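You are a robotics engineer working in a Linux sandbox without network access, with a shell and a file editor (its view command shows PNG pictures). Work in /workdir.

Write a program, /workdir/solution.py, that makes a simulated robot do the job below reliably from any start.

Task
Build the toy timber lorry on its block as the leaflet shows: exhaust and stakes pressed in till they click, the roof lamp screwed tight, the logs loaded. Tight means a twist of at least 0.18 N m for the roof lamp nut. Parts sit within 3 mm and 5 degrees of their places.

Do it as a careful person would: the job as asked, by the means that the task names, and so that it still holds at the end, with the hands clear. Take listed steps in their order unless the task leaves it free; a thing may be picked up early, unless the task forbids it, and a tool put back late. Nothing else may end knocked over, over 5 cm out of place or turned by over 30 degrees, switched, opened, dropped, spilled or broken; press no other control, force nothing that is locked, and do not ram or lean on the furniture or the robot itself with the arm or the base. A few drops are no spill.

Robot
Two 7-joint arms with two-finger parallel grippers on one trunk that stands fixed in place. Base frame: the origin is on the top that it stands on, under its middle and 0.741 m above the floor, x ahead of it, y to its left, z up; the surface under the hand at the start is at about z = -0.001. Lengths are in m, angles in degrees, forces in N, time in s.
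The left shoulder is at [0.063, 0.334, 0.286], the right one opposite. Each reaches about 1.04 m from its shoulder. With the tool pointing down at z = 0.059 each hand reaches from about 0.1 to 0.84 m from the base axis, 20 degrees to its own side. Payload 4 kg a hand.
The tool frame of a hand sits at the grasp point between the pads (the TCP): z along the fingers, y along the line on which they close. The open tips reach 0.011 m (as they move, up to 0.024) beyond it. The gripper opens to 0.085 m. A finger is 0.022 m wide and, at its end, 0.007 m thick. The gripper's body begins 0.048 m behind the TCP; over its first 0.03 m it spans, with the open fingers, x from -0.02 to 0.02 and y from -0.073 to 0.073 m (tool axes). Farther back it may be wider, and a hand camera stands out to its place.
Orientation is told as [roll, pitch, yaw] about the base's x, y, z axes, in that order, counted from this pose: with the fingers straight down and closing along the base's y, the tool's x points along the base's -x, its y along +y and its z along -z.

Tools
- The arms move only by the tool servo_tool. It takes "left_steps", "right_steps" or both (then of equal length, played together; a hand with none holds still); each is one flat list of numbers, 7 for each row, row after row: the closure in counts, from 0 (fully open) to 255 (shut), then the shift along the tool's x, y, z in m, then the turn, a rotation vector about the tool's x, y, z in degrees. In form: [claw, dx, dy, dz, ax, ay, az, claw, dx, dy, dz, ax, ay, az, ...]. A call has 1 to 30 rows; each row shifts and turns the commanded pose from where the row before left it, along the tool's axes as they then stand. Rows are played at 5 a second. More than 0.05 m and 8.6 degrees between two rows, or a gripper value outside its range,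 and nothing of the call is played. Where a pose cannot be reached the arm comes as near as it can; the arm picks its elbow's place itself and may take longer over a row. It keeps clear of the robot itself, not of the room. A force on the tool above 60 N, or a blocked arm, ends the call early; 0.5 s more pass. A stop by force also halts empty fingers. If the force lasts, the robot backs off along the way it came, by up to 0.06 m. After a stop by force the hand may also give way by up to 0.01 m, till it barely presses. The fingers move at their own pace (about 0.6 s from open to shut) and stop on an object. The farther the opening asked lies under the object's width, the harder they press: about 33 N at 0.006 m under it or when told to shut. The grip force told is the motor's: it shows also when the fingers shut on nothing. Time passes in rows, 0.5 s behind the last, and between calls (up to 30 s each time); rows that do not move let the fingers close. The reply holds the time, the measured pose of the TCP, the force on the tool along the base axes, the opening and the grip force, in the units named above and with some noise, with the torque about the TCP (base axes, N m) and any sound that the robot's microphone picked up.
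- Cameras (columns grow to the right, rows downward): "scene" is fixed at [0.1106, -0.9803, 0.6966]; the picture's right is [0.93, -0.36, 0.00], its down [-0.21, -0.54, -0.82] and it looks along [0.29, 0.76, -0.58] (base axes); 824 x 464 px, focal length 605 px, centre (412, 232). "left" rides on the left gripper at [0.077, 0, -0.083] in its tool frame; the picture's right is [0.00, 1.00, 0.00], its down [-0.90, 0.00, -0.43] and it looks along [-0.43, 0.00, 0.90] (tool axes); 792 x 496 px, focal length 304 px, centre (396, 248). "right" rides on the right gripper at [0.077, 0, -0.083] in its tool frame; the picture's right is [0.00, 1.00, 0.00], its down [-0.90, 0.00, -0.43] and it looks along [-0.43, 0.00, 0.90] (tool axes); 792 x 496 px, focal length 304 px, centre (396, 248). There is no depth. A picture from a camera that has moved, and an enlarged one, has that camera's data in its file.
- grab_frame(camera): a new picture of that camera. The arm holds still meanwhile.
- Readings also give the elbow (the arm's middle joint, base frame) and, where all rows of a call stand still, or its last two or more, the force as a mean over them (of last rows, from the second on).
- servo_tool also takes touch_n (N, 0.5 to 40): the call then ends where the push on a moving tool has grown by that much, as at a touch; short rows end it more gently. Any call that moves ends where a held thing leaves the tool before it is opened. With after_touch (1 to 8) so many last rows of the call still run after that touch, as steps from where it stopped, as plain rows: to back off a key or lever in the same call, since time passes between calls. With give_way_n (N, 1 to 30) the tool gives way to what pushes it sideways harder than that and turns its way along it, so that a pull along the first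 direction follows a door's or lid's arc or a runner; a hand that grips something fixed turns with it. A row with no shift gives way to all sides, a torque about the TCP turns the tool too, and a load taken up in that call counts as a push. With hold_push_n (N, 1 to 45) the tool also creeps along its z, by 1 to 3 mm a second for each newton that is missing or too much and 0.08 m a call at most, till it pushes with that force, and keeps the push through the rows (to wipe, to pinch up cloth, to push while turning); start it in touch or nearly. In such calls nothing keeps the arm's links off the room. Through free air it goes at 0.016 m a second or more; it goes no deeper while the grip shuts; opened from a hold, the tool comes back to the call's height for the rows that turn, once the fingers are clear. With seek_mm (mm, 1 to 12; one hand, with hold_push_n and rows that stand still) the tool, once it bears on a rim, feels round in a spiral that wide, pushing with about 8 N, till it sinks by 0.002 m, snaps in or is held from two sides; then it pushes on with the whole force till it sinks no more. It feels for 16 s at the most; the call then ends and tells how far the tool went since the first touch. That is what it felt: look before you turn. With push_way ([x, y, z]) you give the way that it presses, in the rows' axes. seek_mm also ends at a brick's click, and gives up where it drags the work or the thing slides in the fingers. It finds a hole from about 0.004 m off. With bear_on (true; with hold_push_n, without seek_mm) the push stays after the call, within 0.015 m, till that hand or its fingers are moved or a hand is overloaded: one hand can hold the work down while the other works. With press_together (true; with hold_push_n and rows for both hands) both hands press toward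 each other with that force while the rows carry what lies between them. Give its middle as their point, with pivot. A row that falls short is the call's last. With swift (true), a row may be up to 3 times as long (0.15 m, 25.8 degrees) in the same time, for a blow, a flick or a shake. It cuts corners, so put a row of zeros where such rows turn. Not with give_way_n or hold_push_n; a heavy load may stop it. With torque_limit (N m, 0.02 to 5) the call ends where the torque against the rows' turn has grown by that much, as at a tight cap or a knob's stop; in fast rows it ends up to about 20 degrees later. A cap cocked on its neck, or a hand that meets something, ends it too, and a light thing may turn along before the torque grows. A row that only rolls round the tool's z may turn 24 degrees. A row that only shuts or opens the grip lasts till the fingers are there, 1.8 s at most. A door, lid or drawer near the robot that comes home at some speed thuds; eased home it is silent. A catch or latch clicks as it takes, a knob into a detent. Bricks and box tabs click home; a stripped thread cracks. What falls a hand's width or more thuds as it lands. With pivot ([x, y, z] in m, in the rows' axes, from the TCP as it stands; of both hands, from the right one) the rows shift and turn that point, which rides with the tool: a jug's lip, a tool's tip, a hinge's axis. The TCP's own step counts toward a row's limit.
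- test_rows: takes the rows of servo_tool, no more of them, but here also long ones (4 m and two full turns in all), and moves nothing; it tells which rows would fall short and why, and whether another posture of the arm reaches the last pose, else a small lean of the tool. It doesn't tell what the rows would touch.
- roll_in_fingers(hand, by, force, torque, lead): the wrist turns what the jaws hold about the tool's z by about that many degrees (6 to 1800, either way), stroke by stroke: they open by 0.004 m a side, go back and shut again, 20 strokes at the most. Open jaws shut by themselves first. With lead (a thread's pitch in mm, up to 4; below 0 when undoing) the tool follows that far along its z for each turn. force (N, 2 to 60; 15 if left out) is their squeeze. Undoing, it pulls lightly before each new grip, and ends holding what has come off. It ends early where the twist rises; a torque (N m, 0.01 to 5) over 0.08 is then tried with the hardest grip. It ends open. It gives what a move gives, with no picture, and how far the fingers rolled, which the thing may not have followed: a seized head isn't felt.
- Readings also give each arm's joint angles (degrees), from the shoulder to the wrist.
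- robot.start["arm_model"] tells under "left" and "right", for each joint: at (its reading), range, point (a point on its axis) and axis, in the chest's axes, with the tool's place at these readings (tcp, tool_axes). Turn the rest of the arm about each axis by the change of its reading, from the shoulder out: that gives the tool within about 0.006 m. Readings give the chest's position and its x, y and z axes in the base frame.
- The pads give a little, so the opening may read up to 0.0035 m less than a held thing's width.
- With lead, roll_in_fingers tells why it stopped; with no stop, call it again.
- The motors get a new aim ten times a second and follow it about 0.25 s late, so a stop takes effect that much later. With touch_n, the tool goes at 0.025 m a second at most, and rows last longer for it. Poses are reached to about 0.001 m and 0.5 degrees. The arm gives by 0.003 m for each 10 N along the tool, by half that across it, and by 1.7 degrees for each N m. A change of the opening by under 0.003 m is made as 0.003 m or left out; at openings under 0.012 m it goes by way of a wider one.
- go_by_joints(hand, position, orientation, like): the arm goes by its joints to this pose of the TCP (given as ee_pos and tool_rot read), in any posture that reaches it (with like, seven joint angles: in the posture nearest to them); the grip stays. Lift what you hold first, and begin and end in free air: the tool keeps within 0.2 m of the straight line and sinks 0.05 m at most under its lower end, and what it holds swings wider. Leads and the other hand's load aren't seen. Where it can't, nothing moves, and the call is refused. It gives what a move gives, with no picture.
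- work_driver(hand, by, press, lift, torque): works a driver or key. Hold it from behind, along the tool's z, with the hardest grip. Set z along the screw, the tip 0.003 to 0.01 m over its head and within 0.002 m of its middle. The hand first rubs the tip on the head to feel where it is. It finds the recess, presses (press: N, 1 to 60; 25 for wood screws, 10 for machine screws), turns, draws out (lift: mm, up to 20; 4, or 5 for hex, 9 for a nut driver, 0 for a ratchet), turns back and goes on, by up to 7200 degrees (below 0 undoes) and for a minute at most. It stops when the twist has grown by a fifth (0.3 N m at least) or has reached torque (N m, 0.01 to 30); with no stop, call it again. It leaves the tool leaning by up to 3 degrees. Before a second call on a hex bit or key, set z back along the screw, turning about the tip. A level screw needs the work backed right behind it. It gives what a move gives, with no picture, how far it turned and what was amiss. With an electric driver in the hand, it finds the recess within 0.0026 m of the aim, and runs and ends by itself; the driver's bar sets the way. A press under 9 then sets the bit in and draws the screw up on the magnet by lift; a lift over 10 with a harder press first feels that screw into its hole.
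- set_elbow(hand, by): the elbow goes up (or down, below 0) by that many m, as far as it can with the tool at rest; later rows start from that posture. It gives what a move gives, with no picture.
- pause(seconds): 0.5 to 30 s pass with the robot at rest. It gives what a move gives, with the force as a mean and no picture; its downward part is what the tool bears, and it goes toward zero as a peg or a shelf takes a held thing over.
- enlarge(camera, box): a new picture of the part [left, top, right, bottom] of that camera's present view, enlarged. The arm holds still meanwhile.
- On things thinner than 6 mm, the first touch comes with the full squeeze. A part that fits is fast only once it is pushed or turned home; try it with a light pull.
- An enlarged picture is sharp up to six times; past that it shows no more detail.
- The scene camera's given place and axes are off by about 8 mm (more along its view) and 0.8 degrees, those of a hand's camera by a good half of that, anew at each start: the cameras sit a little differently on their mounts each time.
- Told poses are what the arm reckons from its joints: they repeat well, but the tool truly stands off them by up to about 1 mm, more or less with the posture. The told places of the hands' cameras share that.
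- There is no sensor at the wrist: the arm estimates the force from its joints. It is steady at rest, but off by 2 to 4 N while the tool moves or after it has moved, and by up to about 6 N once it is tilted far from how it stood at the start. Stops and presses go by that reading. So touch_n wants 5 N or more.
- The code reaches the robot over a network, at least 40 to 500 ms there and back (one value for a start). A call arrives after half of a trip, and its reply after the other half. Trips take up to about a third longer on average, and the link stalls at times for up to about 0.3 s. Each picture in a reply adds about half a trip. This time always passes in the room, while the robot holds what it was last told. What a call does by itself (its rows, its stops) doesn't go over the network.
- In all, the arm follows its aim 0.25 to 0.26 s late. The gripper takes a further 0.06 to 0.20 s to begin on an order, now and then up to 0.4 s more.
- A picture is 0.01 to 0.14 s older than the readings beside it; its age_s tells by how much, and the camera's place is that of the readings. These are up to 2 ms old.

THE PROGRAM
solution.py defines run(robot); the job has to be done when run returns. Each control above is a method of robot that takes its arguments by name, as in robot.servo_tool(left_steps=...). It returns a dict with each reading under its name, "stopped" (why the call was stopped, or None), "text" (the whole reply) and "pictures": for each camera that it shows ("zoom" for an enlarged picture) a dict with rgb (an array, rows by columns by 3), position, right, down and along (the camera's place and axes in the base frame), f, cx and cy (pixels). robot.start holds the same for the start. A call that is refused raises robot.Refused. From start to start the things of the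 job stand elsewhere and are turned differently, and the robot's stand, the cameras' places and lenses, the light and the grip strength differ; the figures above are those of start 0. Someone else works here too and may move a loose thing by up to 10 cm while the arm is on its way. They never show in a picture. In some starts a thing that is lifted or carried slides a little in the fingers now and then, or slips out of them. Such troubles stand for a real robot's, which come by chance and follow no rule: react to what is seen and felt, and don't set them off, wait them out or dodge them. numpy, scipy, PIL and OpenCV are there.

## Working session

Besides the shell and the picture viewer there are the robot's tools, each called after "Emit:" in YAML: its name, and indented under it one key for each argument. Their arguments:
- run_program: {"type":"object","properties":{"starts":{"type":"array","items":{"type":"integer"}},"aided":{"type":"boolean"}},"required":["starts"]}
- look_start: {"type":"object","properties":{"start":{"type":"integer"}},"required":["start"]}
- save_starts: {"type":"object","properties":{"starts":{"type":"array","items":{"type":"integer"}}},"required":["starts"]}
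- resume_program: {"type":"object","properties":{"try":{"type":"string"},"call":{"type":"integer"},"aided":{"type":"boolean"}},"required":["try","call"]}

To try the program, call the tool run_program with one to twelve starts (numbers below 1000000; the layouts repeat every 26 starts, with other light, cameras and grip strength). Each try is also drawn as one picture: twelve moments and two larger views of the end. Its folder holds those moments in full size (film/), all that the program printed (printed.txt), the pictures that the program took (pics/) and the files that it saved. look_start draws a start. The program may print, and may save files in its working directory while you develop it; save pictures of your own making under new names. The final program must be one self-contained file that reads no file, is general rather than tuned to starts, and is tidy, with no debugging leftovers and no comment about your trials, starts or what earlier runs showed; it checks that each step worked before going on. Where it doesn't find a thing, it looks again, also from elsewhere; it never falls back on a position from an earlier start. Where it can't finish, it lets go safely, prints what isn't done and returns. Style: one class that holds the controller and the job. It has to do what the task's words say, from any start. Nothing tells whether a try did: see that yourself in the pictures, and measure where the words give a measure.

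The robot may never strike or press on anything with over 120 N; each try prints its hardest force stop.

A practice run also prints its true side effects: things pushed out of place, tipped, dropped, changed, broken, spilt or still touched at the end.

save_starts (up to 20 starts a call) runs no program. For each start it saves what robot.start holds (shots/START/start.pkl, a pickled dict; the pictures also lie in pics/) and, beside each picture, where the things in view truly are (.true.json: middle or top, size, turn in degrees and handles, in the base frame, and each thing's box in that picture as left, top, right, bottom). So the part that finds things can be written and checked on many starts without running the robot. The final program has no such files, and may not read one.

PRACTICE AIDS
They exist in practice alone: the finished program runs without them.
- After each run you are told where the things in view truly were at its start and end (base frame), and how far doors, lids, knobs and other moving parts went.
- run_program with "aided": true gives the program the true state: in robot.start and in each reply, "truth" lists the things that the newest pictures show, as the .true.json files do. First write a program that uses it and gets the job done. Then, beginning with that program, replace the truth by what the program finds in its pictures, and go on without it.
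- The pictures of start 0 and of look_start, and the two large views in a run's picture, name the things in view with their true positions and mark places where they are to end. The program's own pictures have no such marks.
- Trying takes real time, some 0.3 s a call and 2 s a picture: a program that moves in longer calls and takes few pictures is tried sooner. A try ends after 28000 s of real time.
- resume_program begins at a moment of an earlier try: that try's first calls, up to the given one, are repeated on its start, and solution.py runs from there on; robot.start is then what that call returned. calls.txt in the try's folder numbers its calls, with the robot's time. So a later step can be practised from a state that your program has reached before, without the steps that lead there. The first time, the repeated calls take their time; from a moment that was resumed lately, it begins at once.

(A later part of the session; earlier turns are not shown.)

```bash
cd /workdir/dev; cat src/75_mount*
```

```text
    def held_view(self, hand, points):
        """A view of the held part together with the given points."""
        self.settle()
        self.check_hold(hand)
        thing = self.held
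        thing.pose = self.tool(hand) @ thing.in_hand
        view = self.photograph(hand, np.r_[self.around(thing, 0.012), points])
        thing.clear = self.fit_in_hand(view)
        view.covers.append((thing.shape, view.tool @ thing.in_hand))
        return view

    def feel_down(self, hand, tool, start, end=-2.5 * MM, force=6):
        """Lowers the tool from one height over a pose toward another; tells the height at which it comes to bear."""
        self.follow(hand, [raised(tool, start + 2 * MM)], 4 * MM, 2)
        self.follow(hand, [raised(tool, start)], 1.2 * MM, 2)
        heights = [start]
        while heights[-1] > end:
            heights.append(heights[-1] - (3 * MM if 0.014 < heights[-1] < start - 0.018 else MM))
        self.follow(hand, [raised(tool, height) for height in heights[1:]], touch_n=force)
        self.check_hold(hand)
        self.log("  down", pp(inverse(tool) @ self.tool(hand)), self.reading[hand + "_contact_force"])  #DBG
        return self.tool(hand)[2, 3] - tool[2, 3]

    def put_down(self):
        """Lays the held part down on a bare piece of the board."""
        thing, hand = self.held, self.held.hand
        self.lift(hand)
        wish = self.rest_wish(thing, 3, symmetries(thing.kind))
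        for _ in range(8):
            tools = wish.goals @ inverse(thing.in_hand)
            costs = self.stances(hand, tools, wish.lift) + wish.costs
            _, i, _ = self.best_stance(hand, tools, costs, thing.width, (6 * MM,), self.bodies(), np.inf)
            if i is None:
                break
            goal = wish.goals[i]
            self.log("put down at", pp(goal), "tool", pp(tools[i]))  #DBG
            site = apply(goal, grid(*np.linspace(thing.shape.low - 0.01, thing.shape.high + 0.01, 9).T))
            site[:, 2] = self.board[2, 3]
            try:
                self.go_to(hand, raised(tools[i], 0.05))
            except Unreached:
                site = None
            if site is not None:
                view = self.held_view(hand, site)
                seen = site[in_sight(view, site, self.screens())]
                if (np.abs(hues_at(view, seen) - view.mat)[:, 1] > 0.12).sum() <= 0.08 * len(seen):
                    self.feel_down(hand, goal @ inverse(thing.in_hand), 8 * MM if thing.clear else 0.045, -6 * MM)
                    return self.let_go(hand)
            wish.costs[np.linalg.norm(wish.goals[:, :2, 3] - goal[:2, 3], axis=1) < 0.05] = np.inf
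        self.follow(hand, [raised(self.tool(hand), self.board[2, 3] - self.tool(hand)[2, 3])], 4 * MM, touch_n=6)
        self.let_go(hand)

    def clear_way(self, thing, wish):
        """Lays aside a loose part that keeps the hand from meeting the wish for this one."""
        loose = [other for other in self.things if not other.placed and other is not thing]
        plan = self.plan(thing, wish, bodies=self.bodies(thing, *loose))
        for other in loose if plan else []:
            if any(np.isinf(self.crowding(plan.hand, tool, plan.width, plan.opening, [(other.shape, other.pose)]))
                   for tool in (plan.tool, plan.goal @ plan.grip)) and self.lay_anew(other):
                return True
        return False

    def lay_anew(self, thing):
        """Takes a part up in any way and lays it down where, and as, it is easier to grip."""
        if self.take(thing, self.rest_wish(thing, 2, symmetries(thing.kind)[::9])):
            self.put_down()
            return True
        return False

    def fetch(self, step):
        """Takes up a part for the step and tells the plan; None if something had to be found or moved first."""
        wish = self.seat_wish(step)
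        loose = sorted((thing for thing in self.of_kind(step.kind) if not thing.placed),
                       key=lambda thing: (thing.tries, offset(thing.pose, self.seat(step))[0]))
        if not loose:
            return self.search(step.kind, self.board[:3, 3])
        block = self.of_kind("block")[0]
        loose = [thing for thing in loose
                 if np.isfinite(top_of([(block.shape, block.pose)], apply(thing.pose, [thing.shape.heart]))[0])] or loose
        for thing in loose:
            thing.tries += 1
            plan = self.take(thing, wish)
            if plan:
                return plan
        for thing in loose:
            self.inspect(thing)
            plan = self.take(thing, wish)
            if plan or self.clear_way(thing, wish) or self.lay_anew(thing):
                return plan
        if not any(self.clear_way(thing, self.rest_wish(thing, 2, symmetries(thing.kind)[::9])) for thing in loose):
            raise Trouble(f"the {step.kind} lies where no hand can grip it")

    # ------------------------------------------------------------ putting a part on the lorry

    def fit_lorry(self, views, host="block", reach=0.03):
        """Fits the block with what is built on it, and then the part that takes the next one."""
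        built, block = [thing for thing in self.things if thing.placed], self.of_kind("block")[0]
        whole = merged([(block.shape, np.zeros(3))] + [(step.part.shape, step.place) for step in self.steps
                                                       if step.part and step.kind not in LOOSE_FITS])
        others, level = self.screens(*built), [5 * MM, 5 * MM, 0.5 * MM, 0.1, 0.1, 3]
        screens = others + [(thing.shape, thing.pose) for thing in built if thing.kind in LOOSE_FITS]
        found = fit(whole, block.pose, views, level, screens, 3 * MM)
        if found.share < 0.68:
            poses = [block.pose @ turn(Z, angle * reach / 0.03) for angle in range(-10, 11)]
            start = best_match(whole, poses, square(reach, reach / 20), views, reach / 15, others, 150)[0]
            found = max(found, fit(whole, start, views, level, others, reach / 10), key=lambda one: one.share - 0.1 * (one is not found))
        self.log("lorry", pp(inverse(block.pose) @ found.pose), "%.2f" % found.share)  #DBG
        if found.share < 0.5:
            return False
        moved = found.pose @ np.linalg.inv(block.pose)
        for thing in built:
            thing.pose = moved @ thing.pose
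        if host != "block":
            host = self.of_kind(host)[0]
            host.pose = fit(host.shape, block.pose @ shift(*np.array(ORIGINS[host.kind]) * MM), views,
                            [0.4 * MM, 0.4 * MM, 0.1 * MM, 0.05, 0.05, 0.3], self.screens(host), MM).pose
            self.log("host", host.kind, pp(inverse(block.pose) @ host.pose))  #DBG
        return True

    def lorry_views(self, span, count=2):
        """Views of the whole lorry from either side."""
        block = self.of_kind("block")[0]
        points = apply(block.pose, corners((-0.45 * span, -0.25 * span, 0), (0.45 * span, 0.25 * span, 0.14)))
        ways = [unit(block.pose[:3, :3] @ way) for way in ((0.15, 0.5, -1), (-0.15, -0.5, -1))]
        return [self.look_at(apply(block.pose, 0.06 * Z), span, points, way=way) for way in ways[:count]]

    def find_lorry(self):
        for span in (0.36, 0.5):
            if self.fit_lorry(self.lorry_views(span), reach=span - 0.3):
                self.block_lost = False
                return
        raise Trouble("the block is nowhere to be seen")

    def seating(self, step, spin):
        """The tool pose that seats the held part, aimed at the mouth of its seat."""
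        return raised(self.seat(step) @ shift(z=step.depth) @ spin @ inverse(self.held.in_hand), -step.depth)

    def sight_seat(self, hand, step, views):
        views = views + [self.held_view(hand, apply(self.seat(step), corners((-0.045, -0.04, 0), (0.045, 0.04, 0.01))))]
        if not self.held.clear:
            raise Trouble(f"the {step.kind} is not to be seen in the hand")
        if not self.fit_lorry(views, step.host):
            self.block_lost = True
            raise Trouble("the block is not where it was")
        return views

    def line_up(self, hand, step, spin):
        """Brings the held part over its seat by sight, and tells the tool pose that seats it."""
        above, views = step.depth + 0.012, []
        hover = raised(self.seating(step, spin), above)
        asides = [raised(shift(*(hover[:3, :2] @ way) * (1, 1, 0)) @ hover, up) for up in (0.015, 0.05)
                  for way in ((-0.03, 0.06), (-0.03, -0.06), (0, 0.06), (0, -0.06), (-0.06, 0))]
        for pose in [pose for pose in asides if self.free(hand, pose)][:1]:
            self.go_to(hand, pose)
            views = self.sight_seat(hand, step, [])
        for _ in range(4):
            self.go_to(hand, raised(self.seating(step, spin), above))
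            self.sight_seat(hand, step, views)
            tool = self.seating(step, spin)
            if self.room_for(hand, tool, self.held.width, self.bodies()) < -MM:
                break
            if self.arrived(hand, raised(tool, above), 4 * MM, 3):
                return tool
        raise Trouble(f"the {step.kind} lies badly in the fingers")

    def centred(self, hand, tool, height, way):
        """Feels to either end of the play that the bolt has in the held part, and tells the tool pose midway."""
        ends = []
        for side in (1, -1):
            self.follow(hand, [raised(shift(*side * 2.5 * MM * way) @ tool, height)], MM)
            ends.append((self.tool(hand) - tool)[:3, 3] @ way)
        self.log("  walls", np.array(ends) / MM)  #DBG
        return shift(*np.mean(ends) * way) @ tool

    def peck(self, hand, step, tool, enough, count):
        """Lowers the held part into its seat; where it catches, tries again a little to the side. Tells if it got in."""
        along, across = self.seat(step)[:3, :2].T
        around = [np.sqrt(k) * 0.6 * MM * turn(Z, 137.5 * k)[:3, 0] for k in range(count)]
        asides, lowest, start = list(around), np.inf, step.depth + 3 * MM
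        while asides:
            aside = shift(*asides.pop(0)) @ tool
            height = self.feel_down(hand, aside, start)
            if height < enough:
                return True
            start = height + 3 * MM
            if height < min(lowest, step.depth) - 4 * MM:
                tool, asides, lowest = aside, list(around), height
                if step.depth > 0.05 and abs(step.depth - THREAD - height) < 4 * MM:
                    tool = self.centred(hand, tool, start, along)
                    asides = [y * MM * across for y in (0, 0.5, -0.5, 0, 0.9, -0.9, 0.3, -0.3, 1.3, -1.3) * 2]
        return False

    def touch_rim(self, hand, step, tool):
        """Feels for the face beside a seat's mouth, and tells the tool pose, corrected along the camera's line of sight, or None."""
        thing, seat = self.held, self.seat(step)
        ways = [unit(tool[:3, 1] * (side, side, 0)) for side in (1, -1)]
        way = max(ways, key=lambda way: self.room_for(hand, raised(shift(*4 * MM * way) @ tool, step.depth), thing.width,
                                                      self.bodies(), far=3 * MM) - MM * way @ seat[:3, 1] * np.sign(step.place[1]))
        error = self.feel_down(hand, shift(*4 * MM * way) @ tool, step.depth + 5 * MM, step.depth - 7 * MM) - step.depth
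        sight = apply(thing.in_hand, np.zeros(3)) - self.mounts[hand][:3, 3]
        sight = tool[:3, :3] @ sight
        self.log("  rim error %.1f" % (error / MM))  #DBG
        self.follow(hand, [raised(self.tool(hand), 3 * MM)])
        if abs(error) > 6 * MM:
            return None
        return shift(*sight / min(sight[2], -0.7 * np.linalg.norm(sight)) * error) @ tool

    def insert(self, hand, step, spin):
        """Lowers the held part into its seat, or a press fit or the nut into its mouth; tells the tool pose that seats it."""
        for count in (7, 12, 18):
            tool, enough = self.line_up(hand, step, spin), 3 * MM
            if step.kind in UPRIGHTS:
                tool, enough = self.touch_rim(hand, step, tool), step.depth - 2 * MM
            if tool is not None and self.peck(hand, step, tool, enough, count):
                if step.kind in SPINS:
                    return tool
                self.held_view(hand, np.zeros((0, 3)))
                if all(np.less(offset(self.tool(hand) @ self.held.in_hand, self.seat(step)), (3.5 * MM, 2))):
                    return tool
            self.lift(hand)
        raise Trouble(f"the {step.kind} does not go into its seat")

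    def push_in(self, hand, tool):
        """Pushes the held press fit down until it clicks or slides in the fingers."""
        at = raised(self.aims[hand], tool[2, 3] - self.aims[hand][2, 3])
        for beyond in (4, 7, 10, 13, 16):
            if self.clicked() or self.tool(hand)[2, 3] < tool[2, 3] - 2.5 * MM:
                break
            self.follow(hand, [raised(at, -beyond * MM)], 1.5 * MM)
            self.log("  push", beyond, pp(inverse(tool) @ self.tool(hand)), self.reading[hand + "_contact_force"], self.heard)  #DBG
        self.follow(hand, [raised(at, self.tool(hand)[2, 3] - at[2, 3])], 4 * MM)

    def clicked(self):
        return "snap" in self.heard or "click" in self.heard

    def press_top(self, thing):
        """Presses on a part that stands in its hole with the shut fingertips, harder each time until it clicks."""
        top = apply(thing.pose, thing.shape.high * Z) + finger_reach(0) * Z
        hand, tools = thing.hand, np.array([tool_pose(top, yaw) for yaw in range(0, 360, 10)])
        costs = self.stances(hand, tools, 0.04) + np.abs(tools - self.tool(hand)).sum(axis=(1, 2)) / 4
        _, i, _ = self.best_stance(hand, tools, costs, 0, (0,), self.bodies(thing), np.inf)
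        if i is None:
            return
        self.go_to(hand, raised(tools[i], 0.035))
        self.set_fingers(hand, 0)
        if self.feel_down(hand, tools[i], 0.015, -7 * MM) > -4 * MM:
            for force in (25, 35, 45):
                if not self.clicked():
                    self.follow(hand, [self.aims[hand]] * 8, hold_push_n=force)
                    self.log("  press", force, pp(inverse(tools[i]) @ self.tool(hand)), self.reading[hand + "_contact_force"], self.heard)  #DBG
        self.follow(hand, [raised(tools[i], 0.05)], 0.01)
        self.set_fingers(hand, 0.05)

    def screw_down(self, hand):
        """Turns the nut, which stands on the bolt's tip, until it has twice withstood the twist; tells whether it did."""
        thing, self.held = self.held, None
        start, turned, stops = self.tool(hand), 0.0, 0
        for _ in range(10):
            reply = self.command("roll_in_fingers", hand=hand, by=90 if stops else 720, force=20, torque=TWIST, lead=PITCH / MM)
            self.log("ROLL", pp(inverse(start) @ self.tool(hand)), self.width(hand), reply.get("fingers rolled"))  #DBG
            turned += abs(reply.get("fingers rolled", 0))
            stops = stops + 1 if "twist" in (reply["stopped"] or "") else 0
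            if stops == 2 or "nothing" in (reply["stopped"] or ""):
                break
            self.set_fingers(hand, thing.width + 9 * MM)
            sunk = min(turned / 360 * PITCH, 8 * MM)
            self.follow(hand, [raised(unspun("nut", start, self.tool(hand)), -sunk)], 2 * MM)
        thing.in_hand = inverse(self.tool(hand)) @ raised(start, -8 * MM) @ thing.in_hand
        self.held = thing
        return stops == 2

    def sits(self, step, thing, views):
        """Whether the views show the part at the step's place."""
        seat = self.seat(step)
        found = fit(thing.shape, seat, views, [2 * MM, 2 * MM, 0.7 * MM, 2, 2, 2], self.screens(thing), 3 * MM)
        pose = unspun(thing.kind, found.pose, seat)
        self.log("SITS", thing.kind, pp(inverse(seat) @ pose), "%.2f" % found.share)  #DBG
        return found.share > (0.45 if thing.kind == "log" else 0.55) and all(np.less(offset(pose, seat), (2.6 * MM, 4)))

    def confirm(self, step, thing):
        """Checks by sight that a part is at its place: from where the hand is, and in doubt from both sides."""
        self.settle()
        if not self.sits(step, thing, [self.photograph(thing.hand, self.around(thing, 0.03))]):
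            views = self.lorry_views(0.28)
            if not (self.fit_lorry(views, step.host) and self.sits(step, thing, views)):
                self.locate(thing, views, 0.02)
                raise Trouble(f"the {thing.kind} has not stayed at its place")

    def mount(self, step):
        """Fetches the step's part, puts it in its place and checks it."""
        if self.block_lost:
            self.find_lorry()
        plan = self.fetch(step)
        if plan is None:
            return
        thing, hand, self.heard, step.doubt = self.held, plan.hand, "", None
        tool = self.insert(hand, step, inverse(self.seat(step)) @ plan.goal)
        if step.kind in PRESS_FITS:
            self.push_in(hand, tool)
        elif step.kind == "nut" and not self.screw_down(hand):
            step.doubt = "it did not get tight"
        self.let_go(hand)
        thing.pose, thing.tries = self.seat(step), -1
        if step.kind in PRESS_FITS and not self.clicked():
            self.press_top(thing)
            step.doubt = None if self.clicked() else "it did not click"
        if step.kind not in PRESS_FITS or step.doubt:
            self.confirm(step, thing)
        step.part, thing.placed = thing, True

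    # ------------------------------------------------------------ the job

    def persist(self, action, done, tries):
        """Repeats an action, with the hands emptied first, until it is done."""
        for _ in range(tries):
            if done():
                break
            try:
                if self.held:
                    self.put_down()
                action()
            except (Trouble, ValueError) as trouble:
                self.log("TROUBLE", trouble, "" if isinstance(trouble, Trouble) else __import__("traceback").format_exc())  #DBG
                self.trouble = str(trouble)
        return done()

    def get_ready(self):
        """Sets up the cameras and finds the block and the parts."""
        self.things = []
        self.wake()
        self.survey()
        for kind in COUNTS:
            self.persist(lambda: self.search(kind, self.board[:3, 3]), lambda: not self.missing(kind), self.missing(kind))
        for block in self.of_kind("block"):
            self.inspect(block)
            block.placed = True

    def build(self):
        if self.persist(self.get_ready, lambda: any(thing.placed for thing in self.things), 3):
            for step in self.steps:
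                self.log("=== STEP", step.kind, step.place)  #DBG
                if not self.persist(lambda: self.mount(step), lambda: step.part, 12):
                    step.doubt = self.trouble
                    break
        self.persist(lambda: [self.park(hand) for hand in HANDS], lambda: len(self.parked) == 2, 4)
        if self.steps[-1].part:  #DBG
            views = self.lorry_views(0.28); self.fit_lorry(views); [self.sits(step, step.part, views) for step in self.steps]; [self.park(hand) for hand in HANDS]  #DBG
        self.report()

    def report(self):
        undone = [f"{step.kind} ({step.doubt})" if step.doubt else step.kind for step in self.steps if step.doubt or not step.part]
        print("Not done: " + ", ".join(undone) if undone else "The lorry is built and loaded.")
```

```bash
cd /workdir/dev; cat src/70_job*; cat src/90_dev.py src/drop.py src/main.py src/final.py
```

```text
    # ------------------------------------------------------------ choosing a grip

    def stances(self, hand, tools, lift, most_lean=60):
        """A first cost for each of an array of tool poses: infinite where the arm cannot hold it or lift from it."""
        lean = np.degrees(np.arccos(np.clip(-tools[..., 2, 2], -1, 1)))
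        slope = np.degrees(np.arcsin(np.clip(np.abs(tools[..., 2, 1]), 0, 1)))
        cost, possible = np.full(lean.shape, np.inf), (lean < most_lean + 2) & (slope < 36)
        if possible.any():
            joints, margin = posture(self.arms[hand], [tools[possible], raised(tools[possible], lift)])
            cost[possible] = np.where(margin.min(axis=0) > 4, strain(joints, margin).max(axis=0), np.inf)
        for other, pose in self.avoided:
            if other == hand:
                cost[(np.abs(tools[..., :3, 3] - pose[:3, 3]).max(axis=-1) < 0.02)
                     & (np.abs(tools[..., :3, :3] - pose[:3, :3]).max(axis=(-1, -2)) < 0.25)] = np.inf
        return cost + 4 * lean / most_lean + slope / 5

    def crowding(self, hand, tool, width, opening, bodies):
        """A cost for how little room the hand has on its way to a tool pose; infinite where it would touch."""
        gap = self.room_for(hand, tool, width, bodies, far=6 * MM)
        for lift in (0, 0.012, 0.03, 0.06, 0.1):
            if gap > 0.8 * MM:
                gap = min(gap, self.room_for(hand, backed(tool, lift), opening, bodies, far=6 * MM))
        return 0.1 * (6 - gap / MM) ** 2 if gap > 0.8 * MM else np.inf

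    def best_stance(self, hand, tools, costs, width, plays, bodies, limit):
        """The cheapest of the tool poses, room included: its cost, its index and the opening for the fingers."""
        best = (limit, None, None)
        for i in np.argsort(costs)[:40]:
            for rank, play in enumerate(plays):
                if costs[i] + rank * 0.7 < best[0]:
                    cost = costs[i] + rank * 0.7 + self.crowding(hand, tools[i], width, min(width + play, OPEN), bodies)
                    if cost < best[0]:
                        best = (cost, i, min(width + play, OPEN))
        return best

    def plan(self, thing, wish, hands=HANDS, near=None, bodies=None):
        """The best hand and grip to take a part up and put it at one of the wished poses, or None.

        For a rough wish a makeshift will do, and a part that lies aslant may be gripped as if it lay level.
        """
        grips, bodies = grips_of(thing.kind), bodies or self.bodies(thing)
        spins, level = symmetries(thing.kind), unspun(thing.kind, squared(thing.kind, thing.pose), thing.pose)
        poses = np.concatenate([pose @ spins for pose in [thing.pose] + [level] * int(wish.rough and offset(level, thing.pose)[1] > 6)])
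        picks, puts = poses @ grips.poses[:, None], wish.goals @ grips.poses[:, None]
        detour = 0 if near is None else (np.abs(picks - near) @ (0.5, 0.5, 0.5, 10)).sum(axis=-1)
        options = []
        for hand in hands:
            pick_costs = self.stances(hand, picks, 0.07) + detour + MAKESHIFT * (np.arange(len(poses)) >= len(spins))
            useful = np.flatnonzero(np.isfinite(pick_costs).any(axis=1) & (wish.rough | (grips.costs < MAKESHIFT)))
            put_costs = self.stances(hand, puts[useful], wish.lift, wish.lean) + wish.costs
            for g, costs in zip(useful, put_costs):
                own = grips.costs[g] + 0.3 * (hand in self.parked)
                options.append((own + pick_costs[g].min() + costs.min(), own, hand, g, pick_costs[g], costs))
        best = SimpleNamespace(cost=1000.0)
        for count, (least, own, hand, g, pick_costs, put_costs) in enumerate(sorted(options, key=lambda option: option[0])):
            if least > best.cost - 0.05 or count > (60 if best.cost < 1000 else 400):
                break
            width, model = grips.widths[g], hand_model(round(grips.widths[g] / MM) + 7)
            if clearance(apply(grips.poses[g], model.points), model.radii, [(thing.shape, np.eye(4))]) < 2.4 * MM:
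                continue
            pick, i, opening = self.best_stance(hand, picks[g], pick_costs, width, (0.014, 7 * MM), bodies,
                                                best.cost - own - put_costs.min())
            if i is not None:
                put, j, _ = self.best_stance(hand, puts[g], put_costs, width, (6 * MM,), bodies, best.cost - own - pick)
                if j is not None:
                    best = SimpleNamespace(cost=own + pick + put, hand=hand, grip=grips.poses[g], width=width, opening=opening,
                                           tool=picks[g, i], goal=wish.goals[j])
        self.log("plan", thing.kind, *([best.hand, "%.1f" % best.cost, "grip", pp(best.grip), "pick", pp(best.tool), "put", pp(best.goal @ best.grip), round(best.opening / MM)] if best.cost < 1000 else ["NONE"]))  #DBG
        return best if best.cost < 1000 else None

    def seat(self, step):
        """Where the step's part belongs, going by the part that takes it."""
        return self.of_kind(step.host)[0].pose @ shift(*step.place - np.array(ORIGINS[step.host]) * MM)

    def seat_wish(self, step):
        """The poses at which the step's part may be let go; a log may roll the last bit down beside its neighbour."""
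        drops, spins = np.array([0, 4, 8, 11, 13, 16] if step.kind == "log" else [0]), symmetries(step.kind)
        spins = spins[::3] if step.kind == "log" else spins
        return SimpleNamespace(goals=np.concatenate([raised(self.seat(step), drop * MM) @ spins for drop in drops]),
                               costs=np.repeat(drops / 3, len(spins)), lift=step.depth + 0.02, rough=False,
                               lean={"nut": 1, "stake": 45, "exhaust": 45}.get(step.kind, 60))

    def righting(self, pose, bodies):
        """A cost for reaching a part that lies on its side with the hand leaning toward the part's top."""
        heading = np.degrees(np.arctan2(pose[1, 2], pose[0, 2]))
        place = apply(pose, 0.04 * Z) + 0.03 * Z
        tools = np.array([tool_pose(place, heading, 45), tool_pose(place, heading + 180, -45)])
        return min(self.best_stance(hand, tools, self.stances(hand, tools, 0.04), 0.03, (0,), bodies, 20)[0] for hand in HANDS)

    def rest_wish(self, thing, count, spins):
        """Poses at which a part can be laid down on a bare piece of the board, the right way up for choice.

        The more often a part has been tried, the more freely its place is chosen.
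        """
        cell, middle, bodies, dice = 5 * MM, np.array([0.45, 0.0]), self.bodies(thing), np.random.default_rng(abs(thing.tries))
        ticks = [np.arange(-half - cell, half + 2 * cell, cell) for half in BOARD_SIZE / 2]
        spots = apply(self.board, grid(*ticks, [0]))
        bare = np.abs(top_of(bodies, spots) - spots[:, 2]) < MM
        room = cv2.distanceTransform(np.uint8(bare).reshape(len(ticks[0]), -1), cv2.DIST_L2, 3) * cell
        goals, costs, face_costs = [], [], (70 * (thing.kind in PRESS_FITS), 70, 30, 30, 30, 30)
        for face, yaw in grid(RESTS[thing.kind], range(0, 360, 30)):
            rest = turn(Z, yaw) @ resting(thing.shape, FACES[face])
            least = cv2.erode(room, footprint(thing.shape, rest, cell), borderType=cv2.BORDER_CONSTANT, borderValue=0).ravel()
            prices = np.where(least > 0.01, np.maximum(0.05 - least, 0) * 150, np.inf) + face_costs[face]
            prices += np.linalg.norm(spots[:, :2] - middle, axis=1) * 10 + dice.uniform(0, 4) * max(thing.tries - 1, 0)
            for _ in range(count):
                i = prices.argmin()
                goal = shift(*spots[i]) @ pose_of(self.board[:3, :3]) @ rest
                sideways = face > 1 and thing.kind not in LOOSE_FITS and np.isfinite(prices[i])
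                goals.append(goal @ spins)
                costs += [prices[i] + (self.righting(goal, bodies) if sideways else 0)] * len(spins)
                prices[np.linalg.norm(spots - spots[i], axis=1) < 0.12] = np.inf
        return SimpleNamespace(goals=np.concatenate(goals), costs=np.array(costs), lift=0.05, rough=True, lean=60)

    # ------------------------------------------------------------ taking a part up

    def go_to(self, hand, tool):
        """Travels to a pose that the plan needs; where the arm cannot, later plans keep away from it."""
        try:
            self.travel(hand, tool)
        except Unreached:
            self.avoided.append((hand, tool))
            raise

    def free(self, hand, tool, room=0.012):
        return (posture(self.arms[hand], tool)[1] > 4
                and self.room_for(hand, tool, self.width(hand), self.bodies(), self.load(hand)) > room)

    def hover_over(self, thing, hand, tool):
        """A pose over the grip from which the hand's camera sees the part."""
        top = apply(thing.pose, thing.shape.box)[:, 2].max()
        for height in (0.045, 0.03, 0.015):
            hover = backed(tool, max(min(top, tool[2, 3] + 0.04) + height + finger_reach(self.width(hand)) - tool[2, 3], 0.04))
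            if posture(self.arms[hand], hover)[1] > 4:
                break
        return hover

    def side_view(self, thing, hand, tool):
        """A view of a part from beside the line of the grip, with the hand turned as for the grip."""
        heart, span = apply(thing.pose, thing.shape.heart), max(0.21, 2.6 * thing.shape.size)
        poses = [pose_of(tool[:3, :3], heart - tool[:3, :3] @ (far * span * unit(SIGHT + (x, y, 0)) + self.mounts[hand][:3, 3]))
                 for far in (1, 1.3) for x, y in ((0, 0.4), (0, -0.4), (0.2, 0), (-0.25, 0.4), (-0.25, -0.4))]
        for pose in poses:
            if self.free(hand, pose, 0.02):
                self.go_to(hand, pose)
                self.settle()
                return self.photograph(hand, self.around(thing))
        return self.look_at(heart, span, self.around(thing), hands=[hand])

    def approach(self, thing, wish):
        """Looks closely at a part and brings a hand over it; tells the plan, or None where no grip serves the wish."""
        plan = self.plan(thing, wish)
        if plan is None:
            return None
        hand = plan.hand
        self.set_fingers(hand, plan.opening)
        views = [self.side_view(thing, hand, plan.tool)]
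        self.locate(thing, views)
        if not thing.clear and thing.kind == "bonnet":
            self.inspect(thing, views)
        for _ in range(4):
            plan = self.plan(thing, wish, [hand], plan.tool)
            if plan is None:
                return None
            hover = self.hover_over(thing, hand, plan.tool)
            if len(views) > 1 and self.arrived(hand, hover, 0.02, 12):
                return plan
            self.go_to(hand, hover)
            self.settle()
            views = [views[0], self.photograph(hand, self.around(thing))]
            self.locate(thing, views, 6 * MM)
            if not thing.clear:
                self.inspect(thing, views)
        raise Trouble(f"the {thing.kind} does not keep still")

    def take(self, thing, wish):
        """Grips a part so that the wish can be met, and lifts it; tells the plan, or None."""
        plan = self.approach(thing, wish)
        if plan is None:
            return None
        hand = plan.hand
        if abs(self.width(hand) - plan.opening) > 2 * MM:
            self.set_fingers(hand, plan.opening)
        self.follow(hand, [backed(plan.tool, 0.035)], 0.012, 4)
        stopped = self.follow(hand, [backed(plan.tool, 0.03), backed(plan.tool, 8 * MM)], 4 * MM, touch_n=8)
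        stopped = stopped or self.follow(hand, [plan.tool], 2.5 * MM, touch_n=8)
        if not self.arrived(hand, plan.tool, 2.5 * MM):
            self.avoided += [] if "force" in (stopped or "") else [(hand, plan.tool)]
            self.follow(hand, [backed(self.tool(hand), 0.06)], 0.015)
            raise Trouble(f"the fingers do not get down to the {thing.kind}")
        self.set_fingers(hand, 0)
        self.log("gripped", thing.kind, "width %.1f of %.1f" % (self.width(hand) / MM, plan.width / MM), "off", pp(inverse(plan.tool) @ self.tool(hand)), self.reading[hand + "_grip_force"])  #DBG
        if abs(self.width(hand) - plan.width) > 5 * MM:
            self.set_fingers(hand, plan.opening)
            self.follow(hand, [backed(self.tool(hand), 0.06)], 0.015)
            raise Trouble(f"the fingers have not got the {thing.kind}")
        missed = inverse(self.tool(hand)) @ plan.tool
        thing.in_hand, thing.width, thing.hand = shift(missed[0, 3], 0, missed[2, 3]) @ inverse(plan.grip), plan.width, hand
        self.held = thing
        self.lift(hand)
        return plan

    def lift(self, hand):
        """Lifts the held part straight up, until it is over all that stands under or through it."""
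        start, thing = self.tool(hand), self.held
        body = apply(start @ thing.in_hand, grid(*map(np.arange, thing.shape.low, thing.shape.high + 4 * MM, [4 * MM] * 3)))
        rise = np.clip(top_of(self.bodies(), body).max() + 0.012 - body[:, 2].min(), 0.04, 0.16)
        self.follow(hand, [raised(start, 0.015)], 5 * MM)
        self.check_hold(hand)
        self.follow(hand, [raised(start, rise)], 0.012)
        self.check_hold(hand)

    def check_hold(self, hand):
        """Notices a part that has slipped out of the fingers, and looks for it."""
        thing = self.held
        if thing and thing.hand == hand and self.width(hand) < thing.width - 6 * MM:
            self.held, near = None, self.tool(hand)[:3, 3]
            self.log("DROPPED", thing.kind, near)  #DBG
            self.follow(hand, [raised(self.tool(hand), 0.05)], 0.015)
            self.set_fingers(hand, 0.06)
            self.lose(thing, near)
            raise Trouble(f"the {thing.kind} slipped out")

    def fit_in_hand(self, view):
        """Fits the held part to a view and notes how it lies in the hand.

        The outline of a small round part tells little of its distance, so that is taken to slide only up or down.
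        """
        thing, tool, small = self.held, view.tool, self.held.kind in UPRIGHTS
        up = backed(tool, 1)[:3, 3] - tool[:3, 3]
        axes = np.c_[np.cross(tool[:3, 1], up), tool[:3, 1], up]
        spread = [0.1 * MM, 0.3 * MM, MM, 0.3, 0.2, 0.3] if small else [2 * MM, 0.3 * MM, 2 * MM, 1, 4, 1]
        found = fit(thing.shape, tool @ thing.in_hand, [view], spread, reach=2 * MM, axes=axes)
        if found.share < 0.7:
            poses = [tool @ turn(Y, angle) @ thing.in_hand for angle in np.arange(-12, 13) * min(0.15 / thing.shape.size, 2)]
            shifts = grid([0] if small else np.arange(-12, 13), [0], np.arange(-16, 9)) * MM @ axes.T
            slid = fit(thing.shape, best_match(thing.shape, poses, shifts, [view], 1.2 * MM)[0], [view], spread, reach=2 * MM, axes=axes)
            found = slid if slid.share > found.share + 0.12 * small else found
        self.log("in hand", thing.kind, pp(inverse(tool) @ found.pose @ inverse(thing.in_hand)), "%.2f" % found.share)  #DBG
        if found.share > 0.45:
            thing.in_hand = unspun(thing.kind, inverse(tool) @ found.pose, thing.in_hand)
        return found.share > 0.45

    def let_go(self, hand, rise=0.07):
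        thing, self.held = self.held, None
        thing.pose = self.tool(hand) @ thing.in_hand
        self.set_fingers(hand, thing.width + 6 * MM)
        self.follow(hand, [backed(self.tool(hand), 0.03)], 8 * MM)
        self.follow(hand, [raised(self.tool(hand), rise - 0.03)], 0.02)


import pickle,time
np.set_printoptions(precision=3,suppress=True,linewidth=200)
def pp(T): return '(%s | %s)'%(' '.join('%.1f'%x for x in T[:3,3]*1e3),' '.join('%.1f'%x for x in Rotation.from_matrix(T[:3,:3]).as_euler('xyz',degrees=True)))
import warnings;warnings.filterwarnings('ignore',message='Gimbal')
NAMES={'building block':'block','lorry underframe':'underframe','lorry wheel set':'wheel set','lorry deck':'deck','lorry bonnet':'bonnet','lorry cab':'cab','roof lamp nut':'nut','exhaust stack':'exhaust','yellow log stake':'stake','toy log':'log'}
class Dev(LorryBuilder):
    def __init__(s,robot):
        s.logf=open('log.txt','w');s.nview=0;s.ncall=0;s.truth={};s.t0=time.time()
        super().__init__(robot);s.note_truth(robot.start)
    def log(s,*a): print('[%d %.0fs c%.0f]'%(s.ncall,s.reading['clock'],time.process_time()),*a,file=s.logf,flush=True)
    def note_truth(s,r):
        for t in r.get('truth') or []:
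            s.truth[(t['name'],tuple(t['centre']))]=t
        if r.get('truth'): s.lasttruth=r['truth']
    def log_call(s,name,args,reply):
        s.ncall+=1;s.note_truth(reply)
        extra=reply['text'].split('clock')[0].strip()
        if 'heard' in reply['text']: s.log('  HEARD',[r for r in reply['text'].splitlines() if 'heard' in r])
        if name not in('enlarge','grab_frame') and (reply.get('stopped') or len(extra)>60) and 'as much as was asked' not in extra: s.log('  >',name,'|',str(reply.get('stopped') or extra)[:200].replace('the force on the tool changed by as much as was asked; the commanded pose now lies on the row\'s line, as far along as the tool got','TOUCH').split('; the commanded')[0])
    def save(s,name,picture,**k):
        cv2.imwrite(name+'.png',picture['rgb'][:,:,::-1])
        pickle.dump(dict(pic={a:b for a,b in picture.items() if a!='rgb'},read={a:b for a,b in s.reading.items() if a not in('pictures','text','arm_model')},truth=getattr(s,'lasttruth',None),**k),open(name+'.pkl','wb'))
    def log_view(s,hand,picture,view):
        view.n=s.nview;s.save('v%03d'%s.nview,picture,camera=view.camera,tool=view.tool,hand=hand,width=s.width(hand));s.nview+=1
    def log_pads(s,hand,picture): s.save('pads_%s%d'%(hand,s.ncall),picture,hand=hand)
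    def error(s,thing,pose=None):
        pose=thing.pose if pose is None else pose;c=apply(pose,thing.shape.centre)
        T=[t for t in s.truth.values() if NAMES.get(t['name'])==thing.kind]
        if not T: return ''
        t=min(T,key=lambda t:np.linalg.norm(c-t['centre']))
        return 'err %s yaw %.0f tilt %s'%(((c-t['centre'])*1e3).round(1),(np.degrees(np.arctan2(pose[1,0],pose[0,0]))-t['yaw'])%360-180,t['tilt'])

class Dropper(Dev):
    def __init__(s,robot):
        super().__init__(robot)
        s.rng=np.random.default_rng(int(abs(robot.start['left_ee_pos'][0])*1e4))
        s.todrop=set(s.rng.choice(16,NDROP,replace=False).tolist())|set(ALSO);s.log('WILL DROP',sorted(s.todrop))
    def follow(s,hand,poses,*a,**k):
        i=sum(bool(st.part) for st in s.steps)
        if s.held and s.held.hand==hand and i in s.todrop and len(poses)>3 and not a and not k:
            s.todrop.discard(i);n=s.rng.integers(2,len(poses))
            super().follow(hand,poses[:n]);s.log('FORCED DROP',s.held.kind,pp(s.tool(hand)@s.held.in_hand))
            s.set_fingers(hand,s.held.width+.006);s.set_fingers(hand,0)
            return 'the held thing left the tool'
        return super().follow(hand,poses,*a,**k)
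NDROP,ALSO=2,[10]
def run(robot):
    b=Dropper(robot)
    try: b.build()
    except Exception:
        import traceback;b.log(traceback.format_exc());print('CRASH')
    finally: pickle.dump(list(b.truth.values()),open('truth.pkl','wb'))

def run(robot):
    b=Dev(robot)
    try: b.build()
    except Exception:
        import traceback;b.log(traceback.format_exc());print('CRASH')
    finally: pickle.dump(list(b.truth.values()),open('truth.pkl','wb'))


def run(robot):
    LorryBuilder(robot).build()
```

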